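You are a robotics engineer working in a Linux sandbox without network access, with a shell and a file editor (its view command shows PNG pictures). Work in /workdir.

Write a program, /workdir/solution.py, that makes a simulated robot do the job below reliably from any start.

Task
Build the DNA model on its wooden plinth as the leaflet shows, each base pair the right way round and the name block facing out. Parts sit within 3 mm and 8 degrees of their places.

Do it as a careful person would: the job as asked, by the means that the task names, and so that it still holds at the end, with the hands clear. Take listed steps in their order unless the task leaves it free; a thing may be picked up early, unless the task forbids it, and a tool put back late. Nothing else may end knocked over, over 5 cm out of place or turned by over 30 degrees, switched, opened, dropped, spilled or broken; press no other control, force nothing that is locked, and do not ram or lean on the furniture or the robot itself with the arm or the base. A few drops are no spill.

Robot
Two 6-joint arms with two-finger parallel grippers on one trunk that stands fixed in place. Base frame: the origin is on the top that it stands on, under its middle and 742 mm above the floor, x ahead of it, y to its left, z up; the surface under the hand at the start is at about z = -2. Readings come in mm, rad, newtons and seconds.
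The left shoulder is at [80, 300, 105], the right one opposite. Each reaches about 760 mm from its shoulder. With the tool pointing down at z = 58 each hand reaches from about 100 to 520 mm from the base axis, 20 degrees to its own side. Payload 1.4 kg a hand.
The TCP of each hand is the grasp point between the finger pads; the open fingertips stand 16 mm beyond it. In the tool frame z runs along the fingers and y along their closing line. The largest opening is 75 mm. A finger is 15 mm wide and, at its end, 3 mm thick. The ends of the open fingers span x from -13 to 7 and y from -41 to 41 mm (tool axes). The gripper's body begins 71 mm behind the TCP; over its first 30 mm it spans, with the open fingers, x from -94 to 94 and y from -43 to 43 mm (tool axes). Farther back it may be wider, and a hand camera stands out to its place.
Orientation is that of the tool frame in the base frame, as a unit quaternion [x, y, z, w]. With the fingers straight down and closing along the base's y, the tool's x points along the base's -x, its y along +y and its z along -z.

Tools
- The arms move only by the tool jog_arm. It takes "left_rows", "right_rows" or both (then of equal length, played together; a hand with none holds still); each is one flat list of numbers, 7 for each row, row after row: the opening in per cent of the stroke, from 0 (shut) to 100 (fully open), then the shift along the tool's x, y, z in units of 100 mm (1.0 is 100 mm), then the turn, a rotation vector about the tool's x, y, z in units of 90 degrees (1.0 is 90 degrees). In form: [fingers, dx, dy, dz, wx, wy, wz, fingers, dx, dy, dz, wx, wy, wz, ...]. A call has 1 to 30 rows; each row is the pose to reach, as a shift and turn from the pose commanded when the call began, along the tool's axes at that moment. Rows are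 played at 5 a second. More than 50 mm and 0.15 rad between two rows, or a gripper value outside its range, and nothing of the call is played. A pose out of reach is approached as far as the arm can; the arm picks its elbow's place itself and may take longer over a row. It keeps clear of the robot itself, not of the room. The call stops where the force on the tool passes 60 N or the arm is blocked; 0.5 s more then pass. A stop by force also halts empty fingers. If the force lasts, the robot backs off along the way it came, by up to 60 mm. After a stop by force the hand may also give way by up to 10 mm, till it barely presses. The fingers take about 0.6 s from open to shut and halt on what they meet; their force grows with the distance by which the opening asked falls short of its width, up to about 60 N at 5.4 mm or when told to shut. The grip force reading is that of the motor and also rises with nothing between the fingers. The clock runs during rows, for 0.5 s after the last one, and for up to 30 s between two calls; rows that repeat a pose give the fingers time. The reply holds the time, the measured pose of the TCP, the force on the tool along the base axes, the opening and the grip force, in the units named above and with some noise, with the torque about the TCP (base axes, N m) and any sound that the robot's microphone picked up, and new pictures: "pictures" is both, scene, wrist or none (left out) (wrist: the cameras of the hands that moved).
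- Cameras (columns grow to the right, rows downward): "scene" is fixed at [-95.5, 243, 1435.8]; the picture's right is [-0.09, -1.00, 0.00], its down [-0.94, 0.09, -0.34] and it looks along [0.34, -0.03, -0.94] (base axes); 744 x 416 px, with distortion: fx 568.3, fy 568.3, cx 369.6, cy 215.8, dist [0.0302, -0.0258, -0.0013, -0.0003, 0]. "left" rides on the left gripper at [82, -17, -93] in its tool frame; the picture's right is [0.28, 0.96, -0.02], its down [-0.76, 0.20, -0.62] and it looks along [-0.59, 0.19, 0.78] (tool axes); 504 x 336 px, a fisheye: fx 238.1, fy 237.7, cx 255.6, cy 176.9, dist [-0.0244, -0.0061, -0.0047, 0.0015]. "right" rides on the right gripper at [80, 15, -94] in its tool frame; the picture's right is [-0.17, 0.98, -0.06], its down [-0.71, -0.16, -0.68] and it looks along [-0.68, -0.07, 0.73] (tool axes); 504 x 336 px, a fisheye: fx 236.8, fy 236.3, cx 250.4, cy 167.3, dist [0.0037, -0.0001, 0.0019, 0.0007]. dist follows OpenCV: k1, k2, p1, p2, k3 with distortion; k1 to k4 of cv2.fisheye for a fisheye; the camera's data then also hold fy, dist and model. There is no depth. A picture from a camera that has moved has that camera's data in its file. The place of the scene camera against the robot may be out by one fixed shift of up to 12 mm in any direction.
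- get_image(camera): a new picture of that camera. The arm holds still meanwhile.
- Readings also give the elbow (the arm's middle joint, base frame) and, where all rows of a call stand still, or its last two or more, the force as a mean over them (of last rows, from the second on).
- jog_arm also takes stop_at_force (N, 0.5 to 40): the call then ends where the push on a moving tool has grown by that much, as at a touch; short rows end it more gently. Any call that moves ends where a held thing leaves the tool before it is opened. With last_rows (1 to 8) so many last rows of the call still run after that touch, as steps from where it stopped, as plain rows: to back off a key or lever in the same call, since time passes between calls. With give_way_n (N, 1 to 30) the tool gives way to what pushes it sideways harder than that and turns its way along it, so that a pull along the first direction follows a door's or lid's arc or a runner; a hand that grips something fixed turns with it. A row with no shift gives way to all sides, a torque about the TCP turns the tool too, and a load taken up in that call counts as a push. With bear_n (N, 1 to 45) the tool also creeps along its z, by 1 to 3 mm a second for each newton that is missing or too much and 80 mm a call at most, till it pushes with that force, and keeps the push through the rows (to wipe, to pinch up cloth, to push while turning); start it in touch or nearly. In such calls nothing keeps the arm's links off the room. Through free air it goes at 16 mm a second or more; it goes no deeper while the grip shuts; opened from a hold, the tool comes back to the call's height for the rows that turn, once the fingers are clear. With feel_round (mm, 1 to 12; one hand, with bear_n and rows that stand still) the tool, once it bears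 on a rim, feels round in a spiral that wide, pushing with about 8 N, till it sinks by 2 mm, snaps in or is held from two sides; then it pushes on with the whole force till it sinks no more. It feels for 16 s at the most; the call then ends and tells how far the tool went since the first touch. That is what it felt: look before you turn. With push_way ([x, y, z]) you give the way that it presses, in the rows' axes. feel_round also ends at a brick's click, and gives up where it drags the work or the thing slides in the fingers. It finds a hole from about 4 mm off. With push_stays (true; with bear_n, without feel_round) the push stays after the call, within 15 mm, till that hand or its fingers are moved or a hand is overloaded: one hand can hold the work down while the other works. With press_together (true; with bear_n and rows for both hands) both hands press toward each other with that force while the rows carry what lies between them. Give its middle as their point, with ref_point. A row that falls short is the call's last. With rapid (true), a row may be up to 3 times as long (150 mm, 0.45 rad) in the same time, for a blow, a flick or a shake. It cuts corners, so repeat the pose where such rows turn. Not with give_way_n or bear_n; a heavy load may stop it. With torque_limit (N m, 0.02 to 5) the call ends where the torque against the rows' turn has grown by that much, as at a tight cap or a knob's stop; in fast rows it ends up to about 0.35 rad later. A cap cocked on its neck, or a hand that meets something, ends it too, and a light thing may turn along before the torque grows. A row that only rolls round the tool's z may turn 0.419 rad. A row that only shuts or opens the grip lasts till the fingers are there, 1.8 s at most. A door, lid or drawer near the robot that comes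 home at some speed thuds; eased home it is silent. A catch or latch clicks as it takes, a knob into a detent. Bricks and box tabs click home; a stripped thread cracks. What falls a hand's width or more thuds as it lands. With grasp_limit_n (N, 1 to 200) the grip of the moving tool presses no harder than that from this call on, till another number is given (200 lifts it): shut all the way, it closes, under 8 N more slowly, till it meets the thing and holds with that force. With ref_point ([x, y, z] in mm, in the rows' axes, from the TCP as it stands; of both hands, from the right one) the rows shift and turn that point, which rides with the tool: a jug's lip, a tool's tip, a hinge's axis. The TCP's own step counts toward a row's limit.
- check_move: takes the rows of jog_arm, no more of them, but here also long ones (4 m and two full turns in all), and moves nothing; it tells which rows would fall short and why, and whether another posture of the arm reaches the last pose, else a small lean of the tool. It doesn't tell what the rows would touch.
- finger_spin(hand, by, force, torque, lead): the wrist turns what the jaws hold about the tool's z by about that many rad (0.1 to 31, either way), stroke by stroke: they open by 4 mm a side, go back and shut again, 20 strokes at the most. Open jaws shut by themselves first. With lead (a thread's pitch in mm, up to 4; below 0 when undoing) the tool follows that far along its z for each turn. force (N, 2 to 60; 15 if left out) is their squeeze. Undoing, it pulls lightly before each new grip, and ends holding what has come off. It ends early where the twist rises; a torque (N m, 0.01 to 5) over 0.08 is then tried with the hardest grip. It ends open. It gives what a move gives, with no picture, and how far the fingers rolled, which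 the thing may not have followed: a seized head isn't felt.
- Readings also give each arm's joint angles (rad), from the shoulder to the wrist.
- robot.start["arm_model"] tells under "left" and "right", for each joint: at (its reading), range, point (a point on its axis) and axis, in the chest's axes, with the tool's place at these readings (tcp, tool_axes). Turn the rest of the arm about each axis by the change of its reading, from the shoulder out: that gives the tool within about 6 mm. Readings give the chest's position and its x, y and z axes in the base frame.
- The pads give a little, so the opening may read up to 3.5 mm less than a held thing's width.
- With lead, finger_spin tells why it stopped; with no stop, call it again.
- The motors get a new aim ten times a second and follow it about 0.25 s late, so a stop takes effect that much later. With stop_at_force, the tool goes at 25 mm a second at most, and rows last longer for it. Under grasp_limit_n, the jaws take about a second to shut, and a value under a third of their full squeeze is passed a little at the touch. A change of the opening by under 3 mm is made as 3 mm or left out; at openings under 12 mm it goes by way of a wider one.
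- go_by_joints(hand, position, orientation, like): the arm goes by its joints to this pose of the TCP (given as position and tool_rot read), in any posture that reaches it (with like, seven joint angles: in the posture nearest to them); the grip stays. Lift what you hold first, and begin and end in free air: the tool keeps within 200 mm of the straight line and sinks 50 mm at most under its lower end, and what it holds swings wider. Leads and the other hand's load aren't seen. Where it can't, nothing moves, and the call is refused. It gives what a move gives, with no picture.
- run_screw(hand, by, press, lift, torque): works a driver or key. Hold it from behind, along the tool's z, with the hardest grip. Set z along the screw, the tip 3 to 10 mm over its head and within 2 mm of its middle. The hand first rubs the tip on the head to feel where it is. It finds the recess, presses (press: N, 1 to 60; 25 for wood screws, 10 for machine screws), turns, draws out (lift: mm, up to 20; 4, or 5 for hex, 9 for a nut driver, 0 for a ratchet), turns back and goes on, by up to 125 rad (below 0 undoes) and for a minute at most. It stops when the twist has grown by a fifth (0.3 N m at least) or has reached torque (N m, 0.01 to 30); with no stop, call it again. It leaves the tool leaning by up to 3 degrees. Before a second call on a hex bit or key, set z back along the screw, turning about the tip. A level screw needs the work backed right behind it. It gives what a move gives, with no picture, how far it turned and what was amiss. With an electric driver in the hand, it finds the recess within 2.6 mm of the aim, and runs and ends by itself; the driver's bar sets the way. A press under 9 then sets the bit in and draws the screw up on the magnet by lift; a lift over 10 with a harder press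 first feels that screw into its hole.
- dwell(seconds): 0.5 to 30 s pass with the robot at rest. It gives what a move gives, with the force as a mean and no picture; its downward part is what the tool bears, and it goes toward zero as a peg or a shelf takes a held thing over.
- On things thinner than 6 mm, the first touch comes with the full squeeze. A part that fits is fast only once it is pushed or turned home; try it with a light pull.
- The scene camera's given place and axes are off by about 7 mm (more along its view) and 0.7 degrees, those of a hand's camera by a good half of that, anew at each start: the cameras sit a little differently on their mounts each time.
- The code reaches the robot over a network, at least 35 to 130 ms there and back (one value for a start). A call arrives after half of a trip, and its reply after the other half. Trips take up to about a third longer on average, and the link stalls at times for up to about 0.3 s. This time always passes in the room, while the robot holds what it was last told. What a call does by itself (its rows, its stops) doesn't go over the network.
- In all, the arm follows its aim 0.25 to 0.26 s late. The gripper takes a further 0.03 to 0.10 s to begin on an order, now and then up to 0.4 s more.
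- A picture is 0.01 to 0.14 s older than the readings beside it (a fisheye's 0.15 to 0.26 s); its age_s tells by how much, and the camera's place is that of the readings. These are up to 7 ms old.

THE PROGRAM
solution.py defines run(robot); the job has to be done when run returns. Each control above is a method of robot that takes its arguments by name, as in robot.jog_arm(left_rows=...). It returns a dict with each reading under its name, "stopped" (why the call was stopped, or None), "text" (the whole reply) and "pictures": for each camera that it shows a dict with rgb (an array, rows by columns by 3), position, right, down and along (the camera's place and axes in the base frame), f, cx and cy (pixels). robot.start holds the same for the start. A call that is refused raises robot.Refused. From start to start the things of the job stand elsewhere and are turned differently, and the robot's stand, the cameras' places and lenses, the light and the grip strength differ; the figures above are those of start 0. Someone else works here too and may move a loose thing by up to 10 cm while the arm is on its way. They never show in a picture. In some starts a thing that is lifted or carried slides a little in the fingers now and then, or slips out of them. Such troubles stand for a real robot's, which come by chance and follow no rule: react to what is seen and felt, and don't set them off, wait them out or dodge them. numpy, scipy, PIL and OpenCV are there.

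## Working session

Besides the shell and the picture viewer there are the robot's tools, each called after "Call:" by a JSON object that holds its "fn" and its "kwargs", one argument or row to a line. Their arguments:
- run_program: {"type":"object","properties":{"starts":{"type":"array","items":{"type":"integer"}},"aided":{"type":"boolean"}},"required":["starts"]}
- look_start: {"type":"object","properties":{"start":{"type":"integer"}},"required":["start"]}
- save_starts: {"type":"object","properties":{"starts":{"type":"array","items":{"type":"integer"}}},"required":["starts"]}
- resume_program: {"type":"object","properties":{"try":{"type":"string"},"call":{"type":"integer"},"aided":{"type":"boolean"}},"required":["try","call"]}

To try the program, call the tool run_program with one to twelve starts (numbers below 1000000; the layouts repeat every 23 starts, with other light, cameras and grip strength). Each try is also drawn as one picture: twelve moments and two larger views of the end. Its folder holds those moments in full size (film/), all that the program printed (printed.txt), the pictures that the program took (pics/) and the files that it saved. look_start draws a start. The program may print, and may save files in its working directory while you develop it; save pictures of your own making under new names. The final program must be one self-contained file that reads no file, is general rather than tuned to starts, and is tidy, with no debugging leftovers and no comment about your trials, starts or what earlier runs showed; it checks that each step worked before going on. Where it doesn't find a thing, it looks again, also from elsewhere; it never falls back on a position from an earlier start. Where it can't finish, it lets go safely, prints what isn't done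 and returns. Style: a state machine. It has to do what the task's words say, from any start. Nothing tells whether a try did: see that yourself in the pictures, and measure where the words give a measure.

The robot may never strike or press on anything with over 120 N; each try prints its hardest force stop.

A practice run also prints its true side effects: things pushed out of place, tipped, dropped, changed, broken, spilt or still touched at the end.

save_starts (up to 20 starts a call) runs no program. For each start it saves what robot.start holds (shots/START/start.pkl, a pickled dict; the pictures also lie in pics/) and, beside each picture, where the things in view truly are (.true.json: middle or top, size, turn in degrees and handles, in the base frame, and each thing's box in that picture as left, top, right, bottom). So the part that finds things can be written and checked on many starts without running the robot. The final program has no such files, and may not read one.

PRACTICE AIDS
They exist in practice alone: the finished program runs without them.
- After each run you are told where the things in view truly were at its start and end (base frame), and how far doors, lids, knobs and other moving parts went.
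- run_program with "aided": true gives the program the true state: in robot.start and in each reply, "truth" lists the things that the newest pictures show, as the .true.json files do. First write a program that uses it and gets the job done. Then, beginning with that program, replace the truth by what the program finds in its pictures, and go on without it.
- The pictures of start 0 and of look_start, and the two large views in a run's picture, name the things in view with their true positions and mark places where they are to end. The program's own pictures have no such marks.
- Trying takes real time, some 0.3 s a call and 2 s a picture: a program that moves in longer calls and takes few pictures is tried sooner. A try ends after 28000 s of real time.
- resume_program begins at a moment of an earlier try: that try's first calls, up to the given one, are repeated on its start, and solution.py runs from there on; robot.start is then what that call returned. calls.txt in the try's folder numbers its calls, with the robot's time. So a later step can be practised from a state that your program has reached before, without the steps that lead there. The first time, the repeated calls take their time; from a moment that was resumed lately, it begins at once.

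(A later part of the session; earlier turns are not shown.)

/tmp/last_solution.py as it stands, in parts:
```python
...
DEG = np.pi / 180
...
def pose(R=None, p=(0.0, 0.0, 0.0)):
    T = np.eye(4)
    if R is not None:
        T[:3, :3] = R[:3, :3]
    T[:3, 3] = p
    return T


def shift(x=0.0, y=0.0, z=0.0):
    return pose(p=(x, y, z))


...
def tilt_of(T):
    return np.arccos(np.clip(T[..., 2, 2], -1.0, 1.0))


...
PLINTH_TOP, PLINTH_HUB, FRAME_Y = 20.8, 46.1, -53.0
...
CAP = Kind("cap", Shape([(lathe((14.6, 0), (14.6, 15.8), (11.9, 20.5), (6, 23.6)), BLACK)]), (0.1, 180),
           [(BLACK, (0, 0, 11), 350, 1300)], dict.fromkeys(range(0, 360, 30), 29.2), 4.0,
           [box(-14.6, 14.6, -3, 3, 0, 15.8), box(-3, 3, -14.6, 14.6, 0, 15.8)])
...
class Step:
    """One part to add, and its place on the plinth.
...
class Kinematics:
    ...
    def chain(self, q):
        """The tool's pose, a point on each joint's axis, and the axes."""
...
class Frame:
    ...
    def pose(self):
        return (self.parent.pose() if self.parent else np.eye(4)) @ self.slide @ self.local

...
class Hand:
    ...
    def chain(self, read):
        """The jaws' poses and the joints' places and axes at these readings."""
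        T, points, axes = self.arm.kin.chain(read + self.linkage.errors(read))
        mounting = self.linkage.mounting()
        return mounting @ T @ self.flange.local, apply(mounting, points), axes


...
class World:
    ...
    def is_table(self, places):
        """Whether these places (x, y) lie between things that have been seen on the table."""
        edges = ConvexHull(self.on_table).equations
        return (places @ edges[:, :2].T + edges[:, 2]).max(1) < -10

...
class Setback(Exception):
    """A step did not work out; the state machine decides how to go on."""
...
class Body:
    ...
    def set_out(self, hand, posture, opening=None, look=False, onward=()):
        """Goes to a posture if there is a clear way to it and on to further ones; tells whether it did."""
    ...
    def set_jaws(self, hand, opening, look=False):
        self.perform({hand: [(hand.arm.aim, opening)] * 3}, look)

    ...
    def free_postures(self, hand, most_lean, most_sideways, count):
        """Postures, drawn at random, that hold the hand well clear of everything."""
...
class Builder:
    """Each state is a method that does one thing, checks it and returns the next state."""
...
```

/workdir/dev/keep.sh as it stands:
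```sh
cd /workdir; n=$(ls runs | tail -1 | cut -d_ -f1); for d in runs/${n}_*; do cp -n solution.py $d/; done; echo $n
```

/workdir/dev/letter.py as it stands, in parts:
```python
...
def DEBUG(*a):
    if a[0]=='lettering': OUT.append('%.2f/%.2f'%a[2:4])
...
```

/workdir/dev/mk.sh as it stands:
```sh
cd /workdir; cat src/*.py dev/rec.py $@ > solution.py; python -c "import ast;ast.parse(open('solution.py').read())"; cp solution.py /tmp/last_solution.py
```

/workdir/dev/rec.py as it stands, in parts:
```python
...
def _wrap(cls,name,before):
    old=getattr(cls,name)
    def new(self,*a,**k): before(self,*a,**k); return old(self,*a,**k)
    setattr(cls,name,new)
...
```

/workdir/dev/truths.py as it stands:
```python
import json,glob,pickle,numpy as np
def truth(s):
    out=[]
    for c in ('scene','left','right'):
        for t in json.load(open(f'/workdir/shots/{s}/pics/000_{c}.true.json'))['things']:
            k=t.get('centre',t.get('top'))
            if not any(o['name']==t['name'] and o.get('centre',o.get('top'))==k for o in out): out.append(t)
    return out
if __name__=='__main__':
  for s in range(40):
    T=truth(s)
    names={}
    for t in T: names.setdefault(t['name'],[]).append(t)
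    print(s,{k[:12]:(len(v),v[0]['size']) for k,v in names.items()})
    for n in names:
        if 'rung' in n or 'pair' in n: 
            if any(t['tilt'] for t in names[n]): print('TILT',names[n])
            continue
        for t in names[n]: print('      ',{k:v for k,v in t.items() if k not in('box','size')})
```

Call:
{"fn": "run_program", "kwargs": {
  "starts": [200,201,202,203,204,205,206,207,208,209,210,211]
}}

```text
start 200: the program ran to its end; ended at 1332 s after 512 calls; force stops 0; side effects: none; picture: runs/031_start200/film.png
truly, at the start (base frame, mm): model plinth middle [276.0, 209.0, 26.0], turned -99.0 degrees; name block middle [427.0, -181.0, 9.0], turned 111.0 degrees; backbone rung middle [319.0, 330.0, 12.0], turned -4.0 degrees; green and red base pair middle [170.0, -103.0, 3.0], turned 126.0 degrees; backbone rung middle [324.0, 440.0, 12.0], turned -22.0 degrees; green and red base pair middle [392.0, -28.0, 3.0], turned 167.0 degrees; backbone rung middle [304.0, 560.0, 12.0], turned -77.0 degrees; yellow and blue base pair middle [259.0, 101.0, 3.0], turned -10.0 degrees; backbone rung middle [280.0, 691.0, 12.0], turned 139.0 degrees; yellow and blue base pair middle [309.0, -58.0, 3.0], turned 175.0 degrees; backbone rung middle [502.0, 329.0, 12.0], turned -45.0 degrees; yellow and blue base pair middle [277.0, 36.0, 3.0], turned 176.0 degrees; backbone rung middle [497.0, 424.0, 12.0], turned -15.0 degrees; green and red base pair middle [428.0, 69.0, 3.0], turned 180.0 degrees; backbone rung middle [549.0, 570.0, 12.0], turned 61.0 degrees; green and red base pair middle [392.0, 25.0, 3.0], turned -2.0 degrees
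truly, at the end (base frame, mm): model plinth middle [276.0, 209.0, 26.0], turned -99.0 degrees; name block middle [220.0, 218.0, 31.0], turned -99.0 degrees; backbone rung middle [276.0, 209.0, 81.0], turned -83.0 degrees; green and red base pair middle [276.0, 209.0, 182.0], turned 97.0 degrees; backbone rung middle [276.0, 209.0, 61.0], turned -119.0 degrees; green and red base pair middle [275.0, 209.0, 162.0], turned -119.0 degrees; backbone rung middle [276.0, 209.0, 121.0], turned 169.0 degrees; yellow and blue base pair middle [276.0, 209.0, 102.0], turned -47.0 degrees; backbone rung middle [276.0, 209.0, 180.0], turned 97.0 degrees; yellow and blue base pair middle [276.0, 210.0, 222.0], turned -11.0 degrees; backbone rung middle [276.0, 209.0, 101.0], turned -47.0 degrees; yellow and blue base pair middle [276.0, 209.0, 122.0], turned -11.0 degrees; backbone rung middle [275.0, 209.0, 141.0], turned 25.0 degrees; green and red base pair middle [276.0, 210.0, 82.0], turned 97.0 degrees; backbone rung middle [276.0, 209.0, 200.0], turned -47.0 degrees; green and red base pair middle [276.0, 209.0, 202.0], turned 133.0 degrees
Setback: the arm was stopped: stopped in row 10 (left hand): the held thing left the tool; the commanded pose is now the measured one
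Setback: the cap is not where it was
Setback: the cap is not where it was
Setback: the cap is not where it was
Setback: the cap is not where it was
Setback: the cap is not where it was
Setback: the cap is not where it was
Setback: the cap is not where it was
Setback: the cap is not where it was
Setback: the cap is not where it was
Setback: the cap is not where it was
Not done: cap is not in.

start 201: the program ran to its end; ended at 843 s after 372 calls; force stops 0; side effects: none; picture: runs/031_start201/film.png
truly, at the start (base frame, mm): model plinth middle [256.0, 236.0, 20.0], turned -62.0 degrees; name block middle [419.0, -92.0, 3.0], turned 6.0 degrees; backbone rung middle [188.0, 342.0, 7.0], turned 3.0 degrees; green and red base pair middle [312.0, 2.0, -2.0], turned -177.0 degrees; backbone rung middle [176.0, 451.0, 7.0], turned 14.0 degrees; green and red base pair middle [94.0, 121.0, -2.0], turned 42.0 degrees; backbone rung middle [168.0, 538.0, 7.0], turned 12.0 degrees; yellow and blue base pair middle [400.0, -41.0, -2.0], turned -172.0 degrees; backbone rung middle [74.0, 667.0, 7.0], turned 168.0 degrees; yellow and blue base pair middle [398.0, 120.0, -2.0], turned 8.0 degrees; backbone rung middle [378.0, 314.0, 7.0], turned 116.0 degrees; yellow and blue base pair middle [357.0, 50.0, -2.0], turned 177.0 degrees; backbone rung middle [446.0, 443.0, 7.0], turned -178.0 degrees; green and red base pair middle [274.0, -140.0, -2.0], turned 0.0 degrees; backbone rung middle [387.0, 524.0, 7.0], turned 14.0 degrees; green and red base pair middle [255.0, 87.0, -2.0], turned -15.0 degrees
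truly, at the end (base frame, mm): model plinth middle [256.0, 236.0, 20.0], turned -62.0 degrees; name block middle [208.0, 211.0, 25.0], turned -61.0 degrees; backbone rung middle [256.0, 236.0, 73.0], turned -46.0 degrees; green and red base pair middle [256.0, 236.0, 150.0], turned -82.0 degrees; backbone rung middle [256.0, 236.0, 92.0], turned -10.0 degrees; green and red base pair middle [256.0, 236.0, 74.0], turned 134.0 degrees; backbone rung middle [256.0, 237.0, 130.0], turned -118.0 degrees; yellow and blue base pair middle [256.0, 237.0, 208.0], turned 26.0 degrees; backbone rung middle [256.0, 236.0, 168.0], turned -45.0 degrees; yellow and blue base pair middle [256.0, 236.0, 93.0], turned -10.0 degrees; backbone rung middle [256.0, 236.0, 54.0], turned 98.0 degrees; yellow and blue base pair middle [256.0, 237.0, 131.0], turned -118.0 degrees; backbone rung middle [256.0, 236.0, 111.0], turned -154.0 degrees; green and red base pair middle [256.0, 236.0, 188.0], turned 170.0 degrees; backbone rung middle [256.0, 236.0, 149.0], turned -82.0 degrees; green and red base pair middle [256.0, 236.0, 55.0], turned -82.0 degrees
The model is built.

start 202: the program ran to its end; ended at 785 s after 367 calls; force stops 0; side effects: none; picture: runs/031_start202/film.png
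truly, at the start (base frame, mm): model plinth middle [328.0, -108.0, 20.0], turned -88.0 degrees; name block middle [464.0, -427.0, 3.0], turned 27.0 degrees; backbone rung middle [184.0, 10.0, 6.0], turned -70.0 degrees; green and red base pair middle [176.0, -277.0, -2.0], turned 9.0 degrees; backbone rung middle [474.0, -60.0, 6.0], turned 155.0 degrees; green and red base pair middle [172.0, -216.0, -2.0], turned 2.0 degrees; backbone rung middle [321.0, 13.0, 6.0], turned 172.0 degrees; yellow and blue base pair middle [501.0, -353.0, -2.0], turned -172.0 degrees; backbone rung middle [333.0, 365.0, 6.0], turned -84.0 degrees; yellow and blue base pair middle [439.0, -217.0, -2.0], turned -126.0 degrees; backbone rung middle [462.0, 43.0, 6.0], turned -3.0 degrees; yellow and blue base pair middle [237.0, -399.0, -2.0], turned -180.0 degrees; backbone rung middle [368.0, 162.0, 6.0], turned 31.0 degrees; green and red base pair middle [295.0, -235.0, -2.0], turned 174.0 degrees; backbone rung middle [187.0, 204.0, 6.0], turned 178.0 degrees; green and red base pair middle [402.0, -390.0, -2.0], turned 3.0 degrees
truly, at the end (base frame, mm): model plinth middle [328.0, -108.0, 20.0], turned -88.0 degrees; name block middle [273.0, -111.0, 25.0], turned -88.0 degrees; backbone rung middle [328.0, -109.0, 72.0], turned -72.0 degrees; green and red base pair middle [328.0, -109.0, 187.0], turned 145.0 degrees; backbone rung middle [328.0, -109.0, 91.0], turned 144.0 degrees; green and red base pair middle [328.0, -108.0, 74.0], turned 108.0 degrees; backbone rung middle [328.0, -108.0, 53.0], turned 72.0 degrees; yellow and blue base pair middle [328.0, -109.0, 207.0], turned 0.0 degrees; backbone rung middle [328.0, -109.0, 186.0], turned 144.0 degrees; yellow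 and blue base pair middle [328.0, -109.0, 93.0], turned -36.0 degrees; backbone rung middle [328.0, -109.0, 110.0], turned 0.0 degrees; yellow and blue base pair middle [328.0, -108.0, 130.0], turned -144.0 degrees; backbone rung middle [328.0, -108.0, 129.0], turned 36.0 degrees; green and red base pair middle [328.0, -109.0, 149.0], turned -108.0 degrees; backbone rung middle [328.0, -109.0, 148.0], turned 72.0 degrees; green and red base pair middle [328.0, -109.0, 168.0], turned 108.0 degrees
Setback: the A-T pair is not where it was
Setback: the arm was stopped: stopped in row 9 (right hand): the held thing left the tool; the commanded pose is now the measured one
The model is built.

start 203: the program ran to its end; ended at 748 s after 337 calls; force stops 0; side effects: none; picture: runs/031_start203/film.png
truly, at the start (base frame, mm): model plinth middle [275.0, 252.0, 22.0], turned -85.0 degrees; name block middle [254.0, -143.0, 4.0], turned 19.0 degrees; backbone rung middle [232.0, 366.0, 8.0], turned 3.0 degrees; green and red base pair middle [238.0, 81.0, -1.0], turned 14.0 degrees; backbone rung middle [213.0, 461.0, 8.0], turned 17.0 degrees; green and red base pair middle [244.0, 12.0, -1.0], turned -178.0 degrees; backbone rung middle [43.0, 487.0, 8.0], turned 12.0 degrees; yellow and blue base pair middle [268.0, 138.0, -1.0], turned -7.0 degrees; backbone rung middle [213.0, 603.0, 8.0], turned 179.0 degrees; yellow and blue base pair middle [288.0, -83.0, -1.0], turned -179.0 degrees; backbone rung middle [414.0, 340.0, 8.0], turned 12.0 degrees; yellow and blue base pair middle [141.0, -26.0, -1.0], turned -148.0 degrees; backbone rung middle [403.0, 455.0, 8.0], turned 14.0 degrees; green and red base pair middle [377.0,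 -28.0, -1.0], turned -17.0 degrees; backbone rung middle [387.0, 535.0, 8.0], turned -13.0 degrees; green and red base pair middle [399.0, 113.0, -1.0], turned 1.0 degrees
truly, at the end (base frame, mm): model plinth middle [275.0, 252.0, 22.0], turned -85.0 degrees; name block middle [220.0, 247.0, 26.0], turned -85.0 degrees; backbone rung middle [275.0, 252.0, 75.0], turned -69.0 degrees; green and red base pair middle [275.0, 252.0, 174.0], turned 111.0 degrees; backbone rung middle [275.0, 252.0, 114.0], turned 3.0 degrees; green and red base pair middle [275.0, 252.0, 76.0], turned 111.0 degrees; backbone rung middle [275.0, 252.0, 153.0], turned -105.0 degrees; yellow and blue base pair middle [275.0, 252.0, 96.0], turned -33.0 degrees; backbone rung middle [276.0, 252.0, 172.0], turned 111.0 degrees; yellow and blue base pair middle [275.0, 252.0, 135.0], turned -141.0 degrees; backbone rung middle [275.0, 252.0, 56.0], turned 75.0 degrees; yellow and blue base pair middle [276.0, 253.0, 213.0], turned 3.0 degrees; backbone rung middle [275.0, 252.0, 95.0], turned -33.0 degrees; green and red base pair middle [276.0, 252.0, 193.0], turned 147.0 degrees; backbone rung middle [275.0, 252.0, 133.0], turned -141.0 degrees; green and red base pair middle [275.0, 252.0, 154.0], turned -105.0 degrees
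The model is built.

start 204: the program ran to its end; ended at 788 s after 366 calls; force stops 0; side effects: none; picture: runs/031_start204/film.png
truly, at the start (base frame, mm): model plinth middle [308.0, -142.0, 18.0], turned -86.0 degrees; name block middle [394.0, -469.0, 2.0], turned -12.0 degrees; backbone rung middle [302.0, -13.0, 5.0], turned 14.0 degrees; green and red base pair middle [298.0, -324.0, -4.0], turned 7.0 degrees; backbone rung middle [285.0, 83.0, 5.0], turned 12.0 degrees; green and red base pair middle [315.0, -509.0, -4.0], turned 21.0 degrees; backbone rung middle [299.0, 183.0, 5.0], turned 27.0 degrees; yellow and blue base pair middle [296.0, -388.0, -4.0], turned -10.0 degrees; backbone rung middle [573.0, 187.0, 5.0], turned 119.0 degrees; yellow and blue base pair middle [290.0, -282.0, -4.0], turned 175.0 degrees; backbone rung middle [461.0, -95.0, 5.0], turned -51.0 degrees; yellow and blue base pair middle [252.0, -422.0, -4.0], turned 172.0 degrees; backbone rung middle [448.0, 9.0, 5.0], turned -171.0 degrees; green and red base pair middle [443.0, -441.0, -4.0], turned -12.0 degrees; backbone rung middle [402.0, 361.0, 5.0], turned 134.0 degrees; green and red base pair middle [415.0, -335.0, -4.0], turned 6.0 degrees
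truly, at the end (base frame, mm): model plinth middle [308.0, -142.0, 18.0], turned -86.0 degrees; name block middle [257.0, -145.0, 22.0], turned -87.0 degrees; backbone rung middle [308.0, -142.0, 49.0], turned 73.0 degrees; green and red base pair middle [309.0, -142.0, 139.0], turned -106.0 degrees; backbone rung middle [308.0, -142.0, 102.0], turned 2.0 degrees; green and red base pair middle [308.0, -142.0, 50.0], turned -107.0 degrees; backbone rung middle [309.0, -143.0, 156.0], turned -71.0 degrees; yellow and blue base pair middle [309.0, -142.0, 86.0], turned -35.0 degrees; backbone rung middle [309.0, -143.0, 174.0], turned 145.0 degrees; yellow and blue base pair middle [309.0, -142.0, 104.0], turned 1.0 degrees; backbone rung middle [308.0, -142.0, 67.0], turned -70.0 degrees; yellow and blue base pair middle [309.0, -143.0, 193.0], turned 1.0 degrees; backbone rung middle [309.0, -143.0, 120.0], turned -142.0 degrees; green and red base pair middle [309.0, -143.0, 175.0], turned 145.0 degrees; backbone rung middle [309.0, -143.0, 192.0], turned 1.0 degrees; green and red base pair middle [309.0, -143.0, 157.0], turned 109.0 degrees
The model is built.

start 205: the program ran to its end; ended at 852 s after 384 calls; force stops 0; side effects: none; picture: runs/031_start205/film.png
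truly, at the start (base frame, mm): model plinth middle [304.0, 191.0, 22.0], turned -96.0 degrees; name block middle [456.0, -157.0, 4.0], turned -23.0 degrees; backbone rung middle [189.0, 348.0, 8.0], turned -118.0 degrees; green and red base pair middle [146.0, 28.0, -2.0], turned -18.0 degrees; backbone rung middle [438.0, 718.0, 8.0], turned -166.0 degrees; green and red base pair middle [402.0, -57.0, -2.0], turned -164.0 degrees; backbone rung middle [354.0, 483.0, 8.0], turned 31.0 degrees; yellow and blue base pair middle [266.0, 55.0, -2.0], turned 5.0 degrees; backbone rung middle [152.0, 469.0, 8.0], turned -2.0 degrees; yellow and blue base pair middle [436.0, -92.0, -2.0], turned 13.0 degrees; backbone rung middle [414.0, 319.0, 8.0], turned -154.0 degrees; yellow and blue base pair middle [418.0, 7.0, -2.0], turned -8.0 degrees; backbone rung middle [464.0, 153.0, 8.0], turned 122.0 degrees; green and red base pair middle [408.0, 73.0, -2.0], turned -11.0 degrees; backbone rung middle [603.0, 443.0, 8.0], turned -69.0 degrees; green and red base pair middle [290.0, 0.0, -2.0], turned -177.0 degrees
truly, at the end (base frame, mm): model plinth middle [304.0, 191.0, 22.0], turned -96.0 degrees; backbone rung middle [305.0, 191.0, 96.0], turned 136.0 degrees; green and red base pair middle [305.0, 191.0, 176.0], turned 99.0 degrees; backbone rung middle [305.0, 191.0, 194.0], turned 136.0 degrees; green and red base pair middle [304.0, 191.0, 156.0], turned -116.0 degrees; backbone rung middle [304.0, 191.0, 115.0], turned -8.0 degrees; yellow and blue base pair middle [305.0, 191.0, 97.0], turned -44.0 degrees; backbone rung middle [304.0, 191.0, 135.0], turned -152.0 degrees; yellow and blue base pair middle [305.0, 191.0, 216.0], turned -9.0 degrees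; yellow and blue base pair middle [304.0, 191.0, 137.0], turned -152.0 degrees; backbone rung middle [304.0, 191.0, 76.0], turned 100.0 degrees; backbone rung middle [304.0, 191.0, 175.0], turned -80.0 degrees; green and red base pair middle [305.0, 191.0, 77.0], turned 100.0 degrees; backbone rung middle [304.0, 191.0, 155.0], turned -116.0 degrees; green and red base pair middle [304.0, 191.0, 196.0], turned 135.0 degrees; backbone rung middle [305.0, 191.0, 214.0], turned 171.0 degrees
The cap was not found.
Not done: cap is not in.

start 206: the program ran to its end; ended at 794 s after 360 calls; force stops 0; side effects: none; picture: runs/031_start206/film.png
truly, at the start (base frame, mm): model plinth middle [370.0, 276.0, 25.0], turned -98.0 degrees; name block middle [349.0, -140.0, 9.0], turned -39.0 degrees; backbone rung middle [204.0, 327.0, 12.0], turned -9.0 degrees; green and red base pair middle [196.0, -43.0, 4.0], turned -34.0 degrees; backbone rung middle [214.0, 398.0, 12.0], turned -12.0 degrees; green and red base pair middle [242.0, -131.0, 4.0], turned 24.0 degrees; backbone rung middle [223.0, 549.0, 12.0], turned 133.0 degrees; yellow and blue base pair middle [344.0, -53.0, 4.0], turned 178.0 degrees; backbone rung middle [240.0, 700.0, 12.0], turned 17.0 degrees; yellow and blue base pair middle [469.0, 67.0, 4.0], turned 176.0 degrees; backbone rung middle [624.0, 489.0, 12.0], turned 64.0 degrees; yellow and blue base pair middle [202.0, 176.0, 4.0], turned -160.0 degrees; backbone rung middle [489.0, 441.0, 12.0], turned -8.0 degrees; green and red base pair middle [221.0, 91.0, 4.0], turned -143.0 degrees; backbone rung middle [433.0, 572.0, 12.0], turned 112.0 degrees; green and red base pair middle [416.0, 129.0, 4.0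], turned 156.0 degrees
truly, at the end (base frame, mm): model plinth middle [370.0, 276.0, 25.0], turned -98.0 degrees; name block middle [321.0, 282.0, 29.0], turned -97.0 degrees; backbone rung middle [370.0, 276.0, 55.0], turned -117.0 degrees; green and red base pair middle [371.0, 277.0, 144.0], turned -118.0 degrees; backbone rung middle [371.0, 276.0, 72.0], turned -81.0 degrees; green and red base pair middle [371.0, 277.0, 179.0], turned 134.0 degrees; backbone rung middle [371.0, 276.0, 90.0], turned 135.0 degrees; yellow and blue base pair middle [371.0, 276.0, 126.0], turned -154.0 degrees; backbone rung middle [371.0, 276.0, 142.0], turned -118.0 degrees; yellow and blue base pair middle [371.0, 276.0, 109.0], turned -10.0 degrees; backbone rung middle [371.0, 276.0, 195.0], turned -10.0 degrees; yellow and blue base pair middle [371.0, 276.0, 91.0], turned -45.0 degrees; backbone rung middle [371.0, 276.0, 107.0], turned -10.0 degrees; green and red base pair middle [371.0, 276.0, 74.0], turned 99.0 degrees; backbone rung middle [371.0, 276.0, 125.0], turned 26.0 degrees; green and red base pair middle [370.0, 276.0, 56.0], turned -117.0 degrees
Setback: the arm was stopped: stopped in row 4 (left hand): the held thing left the tool; the commanded pose is now the measured one
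The model is built.

start 207: the program ran to its end; ended at 761 s after 346 calls; force stops 0; side effects: none; picture: runs/031_start207/film.png
truly, at the start (base frame, mm): model plinth middle [342.0, 211.0, 24.0], turned -99.0 degrees; name block middle [467.0, -135.0, 8.0], turned -24.0 degrees; backbone rung middle [166.0, 218.0, 11.0], turned -75.0 degrees; green and red base pair middle [170.0, -49.0, 2.0], turned 29.0 degrees; backbone rung middle [352.0, 415.0, 11.0], turned 11.0 degrees; green and red base pair middle [417.0, 96.0, 2.0], turned -2.0 degrees; backbone rung middle [277.0, 540.0, 11.0], turned 3.0 degrees; yellow and blue base pair middle [228.0, 83.0, 2.0], turned -29.0 degrees; backbone rung middle [173.0, 642.0, 11.0], turned -102.0 degrees; yellow and blue base pair middle [441.0, 5.0, 2.0], turned -162.0 degrees; backbone rung middle [489.0, 265.0, 11.0], turned 77.0 degrees; yellow and blue base pair middle [365.0, -98.0, 2.0], turned -179.0 degrees; backbone rung middle [488.0, 456.0, 11.0], turned 22.0 degrees; green and red base pair middle [215.0, 29.0, 2.0], turned -3.0 degrees; backbone rung middle [426.0, 663.0, 11.0], turned 69.0 degrees; green and red base pair middle [425.0, -50.0, 2.0], turned 2.0 degrees
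truly, at the end (base frame, mm): model plinth middle [342.0, 211.0, 24.0], turned -99.0 degrees; name block middle [290.0, 219.0, 29.0], turned -99.0 degrees; backbone rung middle [342.0, 211.0, 74.0], turned -83.0 degrees; green and red base pair middle [342.0, 210.0, 76.0], turned 97.0 degrees; backbone rung middle [342.0, 210.0, 93.0], turned -47.0 degrees; green and red base pair middle [342.0, 211.0, 57.0], turned -119.0 degrees; backbone rung middle [342.0, 210.0, 111.0], turned -11.0 degrees; yellow and blue base pair middle [342.0, 210.0, 94.0], turned -47.0 degrees; backbone rung middle [342.0, 210.0, 148.0], turned -119.0 degrees; yellow and blue base pair middle [342.0, 210.0, 131.0], turned -155.0 degrees; backbone rung middle [342.0, 211.0, 56.0], turned 61.0 degrees; yellow and blue base pair middle [343.0, 210.0, 204.0], turned -10.0 degrees; backbone rung middle [342.0, 210.0, 129.0], turned 25.0 degrees; green and red base pair middle [342.0, 210.0, 149.0], turned -119.0 degrees; backbone rung middle [342.0, 210.0, 166.0], turned -83.0 degrees; green and red base pair middle [342.0, 210.0, 186.0], turned 133.0 degrees
Setback: the A-T pair is not where it was
The model is built.

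start 208: the program ran to its end; ended at 980 s after 443 calls; force stops 0; side effects: none; picture: runs/031_start208/film.png
truly, at the start (base frame, mm): model plinth middle [246.0, 223.0, 28.0], turned -95.0 degrees; name block middle [363.0, -167.0, 10.0], turned 28.0 degrees; backbone rung middle [268.0, 335.0, 14.0], turned -18.0 degrees; green and red base pair middle [202.0, -33.0, 4.0], turned -11.0 degrees; backbone rung middle [226.0, 469.0, 14.0], turned 20.0 degrees; green and red base pair middle [239.0, -118.0, 4.0], turned -8.0 degrees; backbone rung middle [284.0, 550.0, 14.0], turned -17.0 degrees; yellow and blue base pair middle [194.0, 13.0, 4.0], turned -5.0 degrees; backbone rung middle [296.0, 704.0, 14.0], turned 178.0 degrees; yellow and blue base pair middle [359.0, 44.0, 4.0], turned 3.0 degrees; backbone rung middle [419.0, 191.0, 14.0], turned -100.0 degrees; yellow and blue base pair middle [181.0, 74.0, 4.0], turned 167.0 degrees; backbone rung middle [532.0, 606.0, 14.0], turned -155.0 degrees; green and red base pair middle [396.0, -82.0, 4.0], turned -4.0 degrees; backbone rung middle [467.0, 504.0, 14.0], turned 160.0 degrees; green and red base pair middle [406.0, 85.0, 4.0], turned -29.0 degrees
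truly, at the end (base frame, mm): model plinth middle [246.0, 223.0, 28.0], turned -95.0 degrees; name block middle [189.0, 229.0, 33.0], turned -95.0 degrees; backbone rung middle [246.0, 223.0, 63.0], turned -115.0 degrees; green and red base pair middle [246.0, 224.0, 164.0], turned -115.0 degrees; backbone rung middle [246.0, 223.0, 103.0], turned -43.0 degrees; green and red base pair middle [246.0, 224.0, 204.0], turned 137.0 degrees; backbone rung middle [246.0, 224.0, 123.0], turned -7.0 degrees; yellow and blue base pair middle [246.0, 224.0, 124.0], turned -7.0 degrees; backbone rung middle [246.0, 224.0, 163.0], turned 65.0 degrees; yellow and blue base pair middle [246.0, 223.0, 104.0], turned -43.0 degrees; backbone rung middle [246.0, 223.0, 83.0], turned -79.0 degrees; yellow and blue base pair middle [246.0, 224.0, 144.0], turned -151.0 degrees; backbone rung middle [246.0, 224.0, 203.0], turned 137.0 degrees; green and red base pair middle [246.0, 224.0, 184.0], turned 101.0 degrees; backbone rung middle [246.0, 224.0, 143.0], turned 29.0 degrees; green and red base pair middle [246.0, 224.0, 64.0], turned -115.0 degrees
Setback: the arm was stopped: stopped in row 15 (left hand): the held thing left the tool; the commanded pose is now the measured one
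Setback: the jaws do not get around the name block
The model is built.

start 209: the program ran to its end; ended at 753 s after 346 calls; force stops 0; side effects: none; picture: runs/031_start209/film.png
truly, at the start (base frame, mm): model plinth middle [298.0, -190.0, 19.0], turned -49.0 degrees; name block middle [578.0, -510.0, 3.0], turned 12.0 degrees; backbone rung middle [345.0, -34.0, 6.0], turned 23.0 degrees; green and red base pair middle [186.0, -452.0, -3.0], turned -25.0 degrees; backbone rung middle [329.0, 70.0, 6.0], turned -6.0 degrees; green and red base pair middle [331.0, -444.0, -3.0], turned 177.0 degrees; backbone rung middle [253.0, 162.0, 6.0], turned -1.0 degrees; yellow and blue base pair middle [451.0, -491.0, -3.0], turned 0.0 degrees; backbone rung middle [263.0, 328.0, 6.0], turned -67.0 degrees; yellow and blue base pair middle [487.0, -289.0, -3.0], turned -15.0 degrees; backbone rung middle [534.0, -210.0, 6.0], turned -94.0 degrees; yellow and blue base pair middle [331.0, -378.0, -3.0], turned -173.0 degrees; backbone rung middle [455.0, -46.0, 6.0], turned -92.0 degrees; green and red base pair middle [439.0, -413.0, -3.0], turned 10.0 degrees; backbone rung middle [587.0, 99.0, 6.0], turned -30.0 degrees; green and red base pair middle [483.0, -363.0, -3.0], turned -12.0 degrees
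truly, at the end (base frame, mm): model plinth middle [298.0, -190.0, 19.0], turned -49.0 degrees; name block middle [260.0, -224.0, 23.0], turned -49.0 degrees; backbone rung middle [298.0, -190.0, 50.0], turned -69.0 degrees; green and red base pair middle [298.0, -191.0, 142.0], turned -69.0 degrees; backbone rung middle [298.0, -190.0, 68.0], turned -33.0 degrees; green and red base pair middle [299.0, -190.0, 70.0], turned 147.0 degrees; backbone rung middle [298.0, -191.0, 140.0], turned -69.0 degrees; yellow and blue base pair middle [299.0, -191.0, 196.0], turned 38.0 degrees; backbone rung middle [298.0, -191.0, 194.0], turned -141.0 degrees; yellow and blue base pair middle [299.0, -190.0, 88.0], turned 3.0 degrees; backbone rung middle [299.0, -191.0, 104.0], turned -141.0 degrees; yellow and blue base pair middle [299.0, -191.0, 124.0], turned -105.0 degrees; backbone rung middle [299.0, -190.0, 86.0], turned -177.0 degrees; green and red base pair middle [298.0, -191.0, 160.0], turned 147.0 degrees; backbone rung middle [298.0, -191.0, 158.0], turned -33.0 degrees; green and red base pair middle [298.0, -191.0, 178.0], turned -177.0 degrees
Setback: the A-T pair is not where it was
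The model is built.

start 210: the program ran to its end; ended at 877 s after 388 calls; force stops 0; side effects: none; picture: runs/031_start210/film.png
truly, at the start (base frame, mm): model plinth middle [358.0, -193.0, 17.0], turned -90.0 degrees; name block middle [619.0, -547.0, 1.0], turned 108.0 degrees; backbone rung middle [156.0, -76.0, 4.0], turned 74.0 degrees; green and red base pair middle [238.0, -350.0, -4.0], turned -165.0 degrees; backbone rung middle [424.0, 299.0, 4.0], turned -150.0 degrees; green and red base pair middle [449.0, -500.0, -4.0], turned -166.0 degrees; backbone rung middle [217.0, 68.0, 4.0], turned 180.0 degrees; yellow and blue base pair middle [295.0, -580.0, -4.0], turned -153.0 degrees; backbone rung middle [158.0, 192.0, 4.0], turned 62.0 degrees; yellow and blue base pair middle [460.0, -342.0, -4.0], turned 34.0 degrees; backbone rung middle [485.0, -216.0, 4.0], turned -70.0 degrees; yellow and blue base pair middle [472.0, -427.0, -4.0], turned -159.0 degrees; backbone rung middle [435.0, -44.0, 4.0], turned 67.0 degrees; green and red base pair middle [253.0, -401.0, -4.0], turned -3.0 degrees; backbone rung middle [563.0, 111.0, 4.0], turned 7.0 degrees; green and red base pair middle [373.0, -381.0, -4.0], turned -7.0 degrees
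truly, at the end (base frame, mm): model plinth middle [358.0, -193.0, 17.0], turned -90.0 degrees; name block middle [307.0, -193.0, 21.0], turned -90.0 degrees; backbone rung middle [358.0, -193.0, 84.0], turned -38.0 degrees; green and red base pair middle [358.0, -192.0, 49.0], turned -110.0 degrees; backbone rung middle [358.0, -193.0, 192.0], turned -2.0 degrees; green and red base pair middle [359.0, -193.0, 139.0], turned -110.0 degrees; backbone rung middle [359.0, -193.0, 102.0], turned 178.0 degrees; yellow and blue base pair middle [359.0, -193.0, 121.0], turned -146.0 degrees; backbone rung middle [358.0, -193.0, 138.0], turned 71.0 degrees; yellow and blue base pair middle [358.0, -193.0, 85.0], turned -38.0 degrees; backbone rung middle [358.0, -192.0, 48.0], turned -110.0 degrees; yellow and blue base pair middle [358.0, -193.0, 193.0], turned -2.0 degrees; backbone rung middle [358.0, -193.0, 66.0], turned 106.0 degrees; green and red base pair middle [358.0, -194.0, 175.0], turned 143.0 degrees; backbone rung middle [358.0, -193.0, 156.0], turned -73.0 degrees; green and red base pair middle [358.0, -193.0, 67.0], turned 106.0 degrees
Setback: the G-C pair is not where it was
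Setback: the A-T pair is not where it was
Setback: the A-T pair is not where it was
The model is built.

start 211: the program ran to its end; ended at 798 s after 365 calls; force stops 0; side effects: none; picture: runs/031_start211/film.png
truly, at the start (base frame, mm): model plinth middle [335.0, -136.0, 17.0], turned 91.0 degrees; name block middle [468.0, -459.0, 1.0], turned 0.0 degrees; backbone rung middle [247.0, 38.0, 4.0], turned 24.0 degrees; green and red base pair middle [459.0, -209.0, -4.0], turned -23.0 degrees; backbone rung middle [486.0, -117.0, 4.0], turned 101.0 degrees; green and red base pair middle [434.0, -333.0, -4.0], turned -160.0 degrees; backbone rung middle [325.0, 207.0, 4.0], turned 19.0 degrees; yellow and blue base pair middle [318.0, -460.0, -4.0], turned -180.0 degrees; backbone rung middle [258.0, 312.0, 4.0], turned -100.0 degrees; yellow and blue base pair middle [272.0, -294.0, -4.0], turned 5.0 degrees; backbone rung middle [139.0, 90.0, 4.0], turned 175.0 degrees; yellow and blue base pair middle [394.0, -293.0, -4.0], turned 12.0 degrees; backbone rung middle [551.0, 102.0, 4.0], turned -175.0 degrees; green and red base pair middle [226.0, -251.0, -4.0], turned -180.0 degrees; backbone rung middle [520.0, 191.0, 4.0], turned -177.0 degrees; green and red base pair middle [320.0, -400.0, -4.0], turned 173.0 degrees
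truly, at the end (base frame, mm): model plinth middle [335.0, -136.0, 17.0], turned 91.0 degrees; name block middle [386.0, -135.0, 21.0], turned 91.0 degrees; backbone rung middle [335.0, -136.0, 48.0], turned 71.0 degrees; green and red base pair middle [335.0, -136.0, 49.0], turned 71.0 degrees; backbone rung middle [335.0, -137.0, 65.0], turned 107.0 degrees; green and red base pair middle [336.0, -137.0, 137.0], turned 71.0 degrees; backbone rung middle [336.0, -137.0, 118.0], turned 35.0 degrees; yellow and blue base pair middle [336.0, -137.0, 102.0], turned 179.0 degrees; backbone rung middle [336.0, -137.0, 171.0], turned 143.0 degrees; yellow and blue base pair middle [336.0, -137.0, 120.0], turned 35.0 degrees; backbone rung middle [335.0, -136.0, 83.0], turned 143.0 degrees; yellow and blue base pair middle [335.0, -136.0, 84.0], turned 143.0 degrees; backbone rung middle [336.0, -137.0, 154.0], turned 107.0 degrees; green and red base pair middle [336.0, -137.0, 173.0], turned -37.0 degrees; backbone rung middle [336.0, -137.0, 189.0], turned 179.0 degrees; green and red base pair middle [336.0, -137.0, 155.0], turned -73.0 degrees
Setback: the arm was stopped: stopped in row 10 (right hand): the held thing left the tool; the commanded pose is now the measured one
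Setback: the arm was stopped: stopped in row 7 (left hand): the held thing left the tool; the commanded pose is now the measured one
The model is built.
```

```bash
cd /workdir && sh dev/keep.sh; ls runs/031_start200/pics/*.png | tail -75 | xargs -n1 basename | tr '\n' ' '; echo; ls runs/031_start205/pics/*.png | tail -22 | xargs -n1 basename | tr '\n' ' '; cat dev/show.py
```

```text
031
368_left.png 371_left.png 373_left.png 377_right.png 378_right.png 385_left.png 390_right.png 393_right.png 397_left.png 399_left.png 403_left.png 405_left.png 408_left.png 410_left.png 414_right.png 419_left.png 421_left.png 425_right.png 429_left.png 431_left.png 433_left.png 437_right.png 439_right.png 440_right.png 442_right.png 444_right.png 447_right.png 448_right.png 449_right.png 451_right.png 454_right.png 457_right.png 462_left.png 466_right.png 468_right.png 470_right.png 476_left.png 477_left.png 479_left.png 484_right.png 486_right.png 487_right.png 488_right.png 490_right.png 492_right.png 496_right.png 498_right.png 500_right.png 501_right.png 503_right.png 505_right.png 507_right.png 508_right.png 510_right.png 514_right.png 517_right.png 521_left.png 523_left.png 527_right.png 529_right.png 530_right.png 533_right.png 536_right.png 539_right.png 543_left.png 547_right.png 549_right.png 551_right.png 553_right.png 558_left.png 560_left.png 564_right.png 566_right.png 567_right.png 569_right.png 
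370_left.png 372_left.png 374_left.png 376_left.png 377_left.png 382_left.png 386_right.png 390_left.png 394_right.png 398_left.png 401_left.png 405_right.png 407_right.png 411_left.png 415_right.png 418_right.png 420_right.png 422_right.png 426_left.png 428_left.png 432_right.png 434_right.png import sys,cv2,numpy as np
# usage: show.py out scale cols files...   (hand pictures are turned upright)
out,sc,cols=sys.argv[1],float(sys.argv[2]),int(sys.argv[3])
ims=[]
for f in sys.argv[4:]:
    crop=None
    if '@' in f: f,c=f.split('@'); crop=list(map(int,c.split(',')))
    im=cv2.imread(f)
    if 'left' in f or 'right' in f: im=im[::-1,::-1]
    if crop: im=im[crop[1]:crop[1]+crop[3],crop[0]:crop[0]+crop[2]]
    im=cv2.resize(im,None,fx=sc,fy=sc,interpolation=cv2.INTER_CUBIC if sc>1 else cv2.INTER_AREA)
    cv2.putText(im,f.split('/')[-1][:-4],(3,14),0,.5,(0,255,255),1)
    ims.append(im)
h=max(i.shape[0] for i in ims);w=max(i.shape[1] for i in ims)
ims=[cv2.copyMakeBorder(i,0,h-i.shape[0],0,w-i.shape[1],0) for i in ims]
while len(ims)%cols: ims.append(ims[0]*0)
cv2.imwrite(out,np.vstack([np.hstack(ims[i:i+cols]) for i in range(0,len(ims),cols)]))
```

```bash
cd /workdir && python dev/show.py view/a.png 1 2 runs/031_start200/film/00_*.png runs/031_start200/film/11_*.png runs/031_start205/film/00_*.png runs/031_start205/film/11_*.png
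```

```text
(no output)
```

View /workdir/view/a.png

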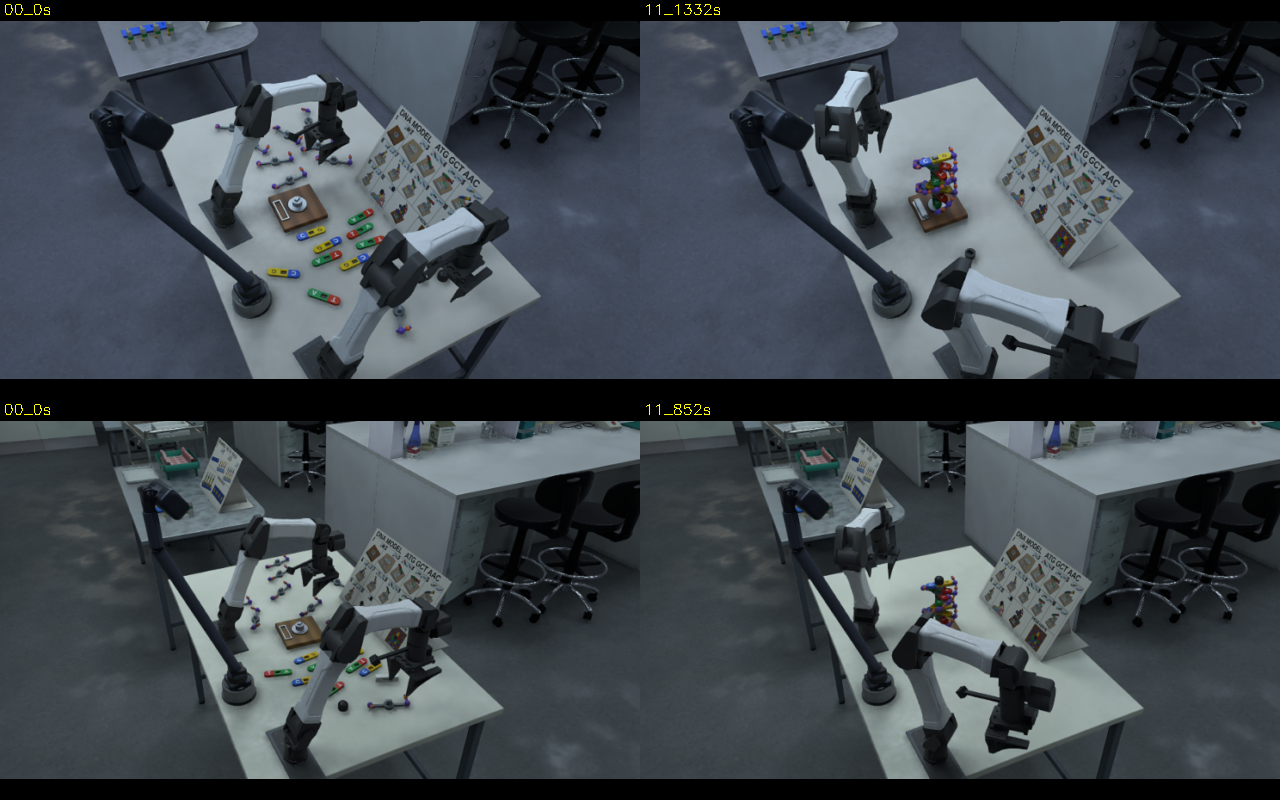

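```bash
cd /workdir && ls runs/031_start205/pics/*.png | tail -30 | head -9 | xargs -n1 basename | tr '\n' ' '; p=runs/031_start205/pics; q=runs/031_start200/pics; python dev/show.py view/a.png 0.8 4 $p/372_left.png $p/377_left.png $p/382_left.png $p/386_right.png $p/390_left.png $p/394_right.png $q/437_right.png $q/439_right.png $q/440_right.png $q/442_right.png $q/444_right.png $q/447_right.png $q/448_right.png $q/449_right.png $q/451_right.png $q/454_right.png
```

```text
344_right.png 345_right.png 352_left.png 356_right.png 359_right.png 363_left.png 365_left.png 369_left.png 370_left.png 
```

View /workdir/view/a.png

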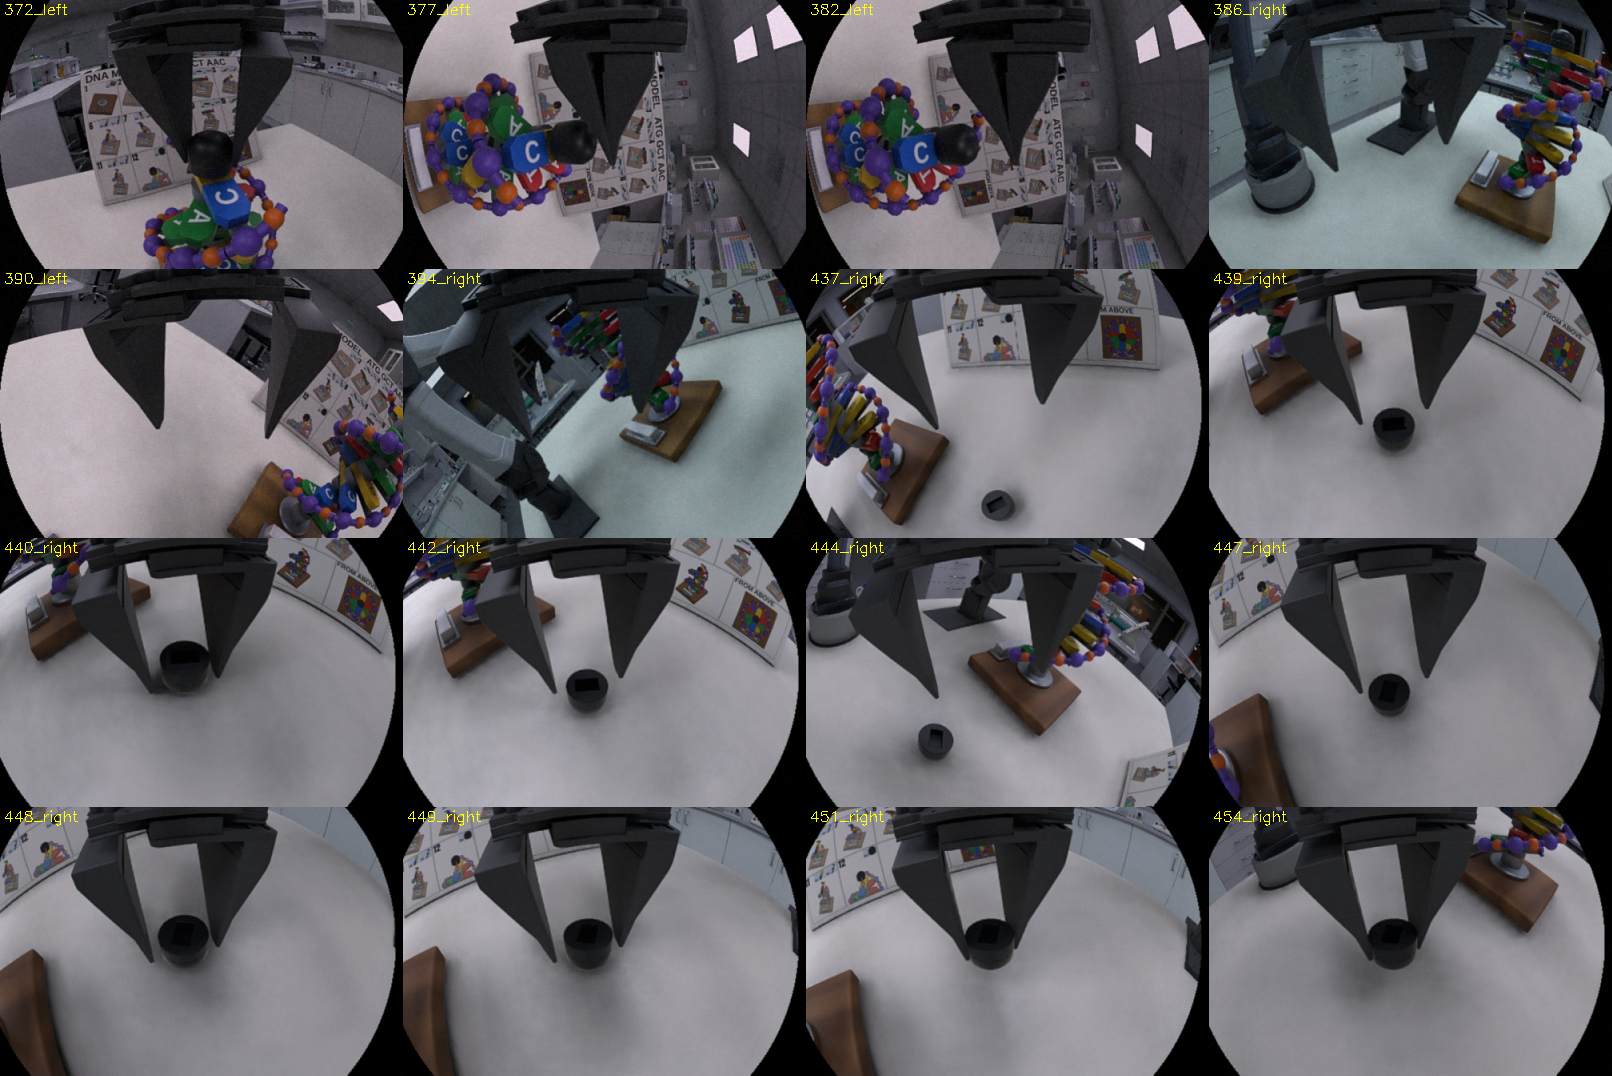

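```bash
cd /workdir; cat dev/block.py dev/drop.py; sed -n '/^def draw/,$p' dev/lib.py; cat dev/logs.py; cat runs/031_start200/pics/444_right.json | head -c 600
```

```text
# harness (after drop.py): drops the block twice, stops when it is in
def _blk(s):
    global PDROP
    PDROP=1.0 if s.setbacks<2 else 0
    if s.steps[0].part: s.moves=999
_wrap(Builder,'choose',_blk)
# harness: opens the fingers at a random row of some carries
import sys
_play=play; DROPS=[]
def play(robot,scripts,look=False):
    rng=globals().setdefault('RNG',np.random.default_rng(int(np.asarray(robot.start['pictures']['left']['rgb']).sum())))
    f=sys._getframe(); names=[]
    while f: names.append(f.f_code.co_name); f=f.f_back
    (arm,script),*_=scripts.items()
    if 'carry' in names and BUILDER.move.step and len(script)>7 and rng.random()<PDROP:
        k=min(int((len(script)-1)*rng.random()**.45),len(script)-2); g=arm.gap+10
        print('  HARNESS DROP',len(REC.log),BUILDER.move.part.kind.name,k,len(script),arm.kin.tool(script[k][0])[:3,3].round())
        script=script[:k]+[(p,g) for p,_ in script[k:k+2]]; script+=[(script[-1][0],g)]*3+[(script[-1][0],0)]*3
        r={**_play(robot,{arm:script},False),'stopped':'harness drop'}; return r
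    return _play(robot,scripts,look)
PDROP=0.22
def draw(look,sc=2):
    import os
    pic=look.picture
    im=cv2.resize((np.sqrt(pic.rgb[:,:,::-1].clip(0,9))*220).clip(0,255).astype(np.uint8),None,fx=sc,fy=sc,interpolation=cv2.INTER_CUBIC)
    txt=[]
    for f,c in [(f,(0,0,255)) for k,f in look.misfits.items() if k not in look.fits]+[(f,(0,255,0)) for f in look.fits.values()]:
        if not f.count: continue
        for u,m in zip(pic.pixels(apply(f.pose,f.outline.points)),f.matched):
            x,y=((u+.5)*sc).astype(int); im[max(y-1,0):y+1,max(x-1,0):x+1]=c if m else (255,0,255)
        txt.append((pic.pixels(f.pose[:3,3]),f'{f.quality:.2f}',c))
    im=im[::-1,::-1].copy()
    for u,t,c in txt: cv2.putText(im,t,tuple(((pic.size-u)*sc).astype(int)+(8,14)),0,.4,(0,0,0),1)
    if os.environ.get('CROP'): h,w=im.shape[:2]; im=im[int(h*.17):int(h*.9),int(w*.3):int(w*.75)]
    return im
def sheet(ims,cols,out='/workdir/view/a.png'):
    ims=list(ims)
    while len(ims)%cols: ims.append(ims[0]*0)
    cv2.imwrite(out,np.vstack([np.hstack(ims[i:i+cols]) for i in range(0,len(ims),cols)]))
import pickle,glob,cv2,numpy as np,os
class Lazy(dict):
    def __missing__(s,k):
        if k!='rgb': raise KeyError(k)
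        im=cv2.imread(s['file'])[:,:,::-1].copy(); assert im.sum()==s['sum'],s['file']
        return im
def load(run):
    d=run if os.path.isdir(run) else '/workdir/runs/'+run
    L=pickle.load(open(d+'/log.pkl','rb'))
    F={c:sorted(glob.glob(f'{d}/pics/*_{c}.png'),key=lambda f:int(os.path.basename(f).split('_')[0])) for c in('left','right','scene')}
    for i,(n,k,o) in list(enumerate(L))[::-1]:
        if isinstance(o,dict):
            for c,p in o['pictures'].items(): o['pictures'][c]=Lazy(p,file=F[c].pop())
    return L
{"position": [318.0, -69.5, 172.9], "right": [-0.7977, -0.5077, -0.3253], "down": [-0.5479, 0.3849, 0.7428], "along": [-0.252, 0.7708, -0.5852], "f": 240.8, "cx": 267.1, "cy": 166.1, "fy": 240.4, "dist": [-0.0258, -0.0062, -0.0006, 0.0001], "model": "fisheye", "age_s": 0.194}
```

```bash
cd /workdir && cat > dev/cap.py <<'E'

# harness: only the cap; it is dropped over free table NDROP times, each after it was taken upright again
NDROP=5; DROPPED=[0]
leaflet_steps=lambda strand:[Step("cap",CAP,shift(z=PLINTH_HUB+100),2.3,None,snug=4.7)]
def _true():
    for n,k,o in REC.log[::-1][:12]:
        for t in (o.get('truth') or []) if isinstance(o,dict) else []:
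            if 'knob' in t['name']: return f"TRUE {t['centre']} tilt {t['tilt']}"
def _fs(s):
    b,w,h=s.body,s.world,s.move.hand; rng=globals().setdefault('RNG',np.random.default_rng(int(np.asarray(REC.start['pictures']['left']['rgb']).sum())))
    print('  HARNESS TAKEN',DROPPED[0],'setbacks',s.setbacks,_true())
    if DROPPED[0]>=NDROP: return s.finish
    P=b.free_postures(h,1.6,1.2,12000); T=h.chain(P)[0]@s.move.part.local; xy=T[:,:2,3]
    free=cdist(xy,[p.pose()[:2,3] for p in w.parts if p is not s.move.part]).min(1).clip(0,120)
    inner=np.all([w.is_table(xy+d) for d in((50,0),(-50,0),(0,50),(0,-50))],0)
    for k in np.argsort(-(free+1000*inner+rng.normal(0,5,len(P))-1000*(T[:,2,3]>240)))[:6]:
        if b.set_out(h,P[k]): break
    DROPPED[0]+=1; s.setbacks=0
    print('  HARNESS DROP',len(REC.log),T[k,:3,3].round(),'tilt',round(tilt_of(T[k])/DEG))
    b.set_jaws(h,45); b.set_jaws(h,0)
    raise Setback('harness drop')
Builder.find_slot=_fs
_wrap(Builder,'grasp',lambda s:DEBUG('GRASP believed tilt',tilt_of(s.move.part.pose())/DEG,_true()))
E
sh dev/mk.sh dev/cap.py
```

```text
(no output)
```

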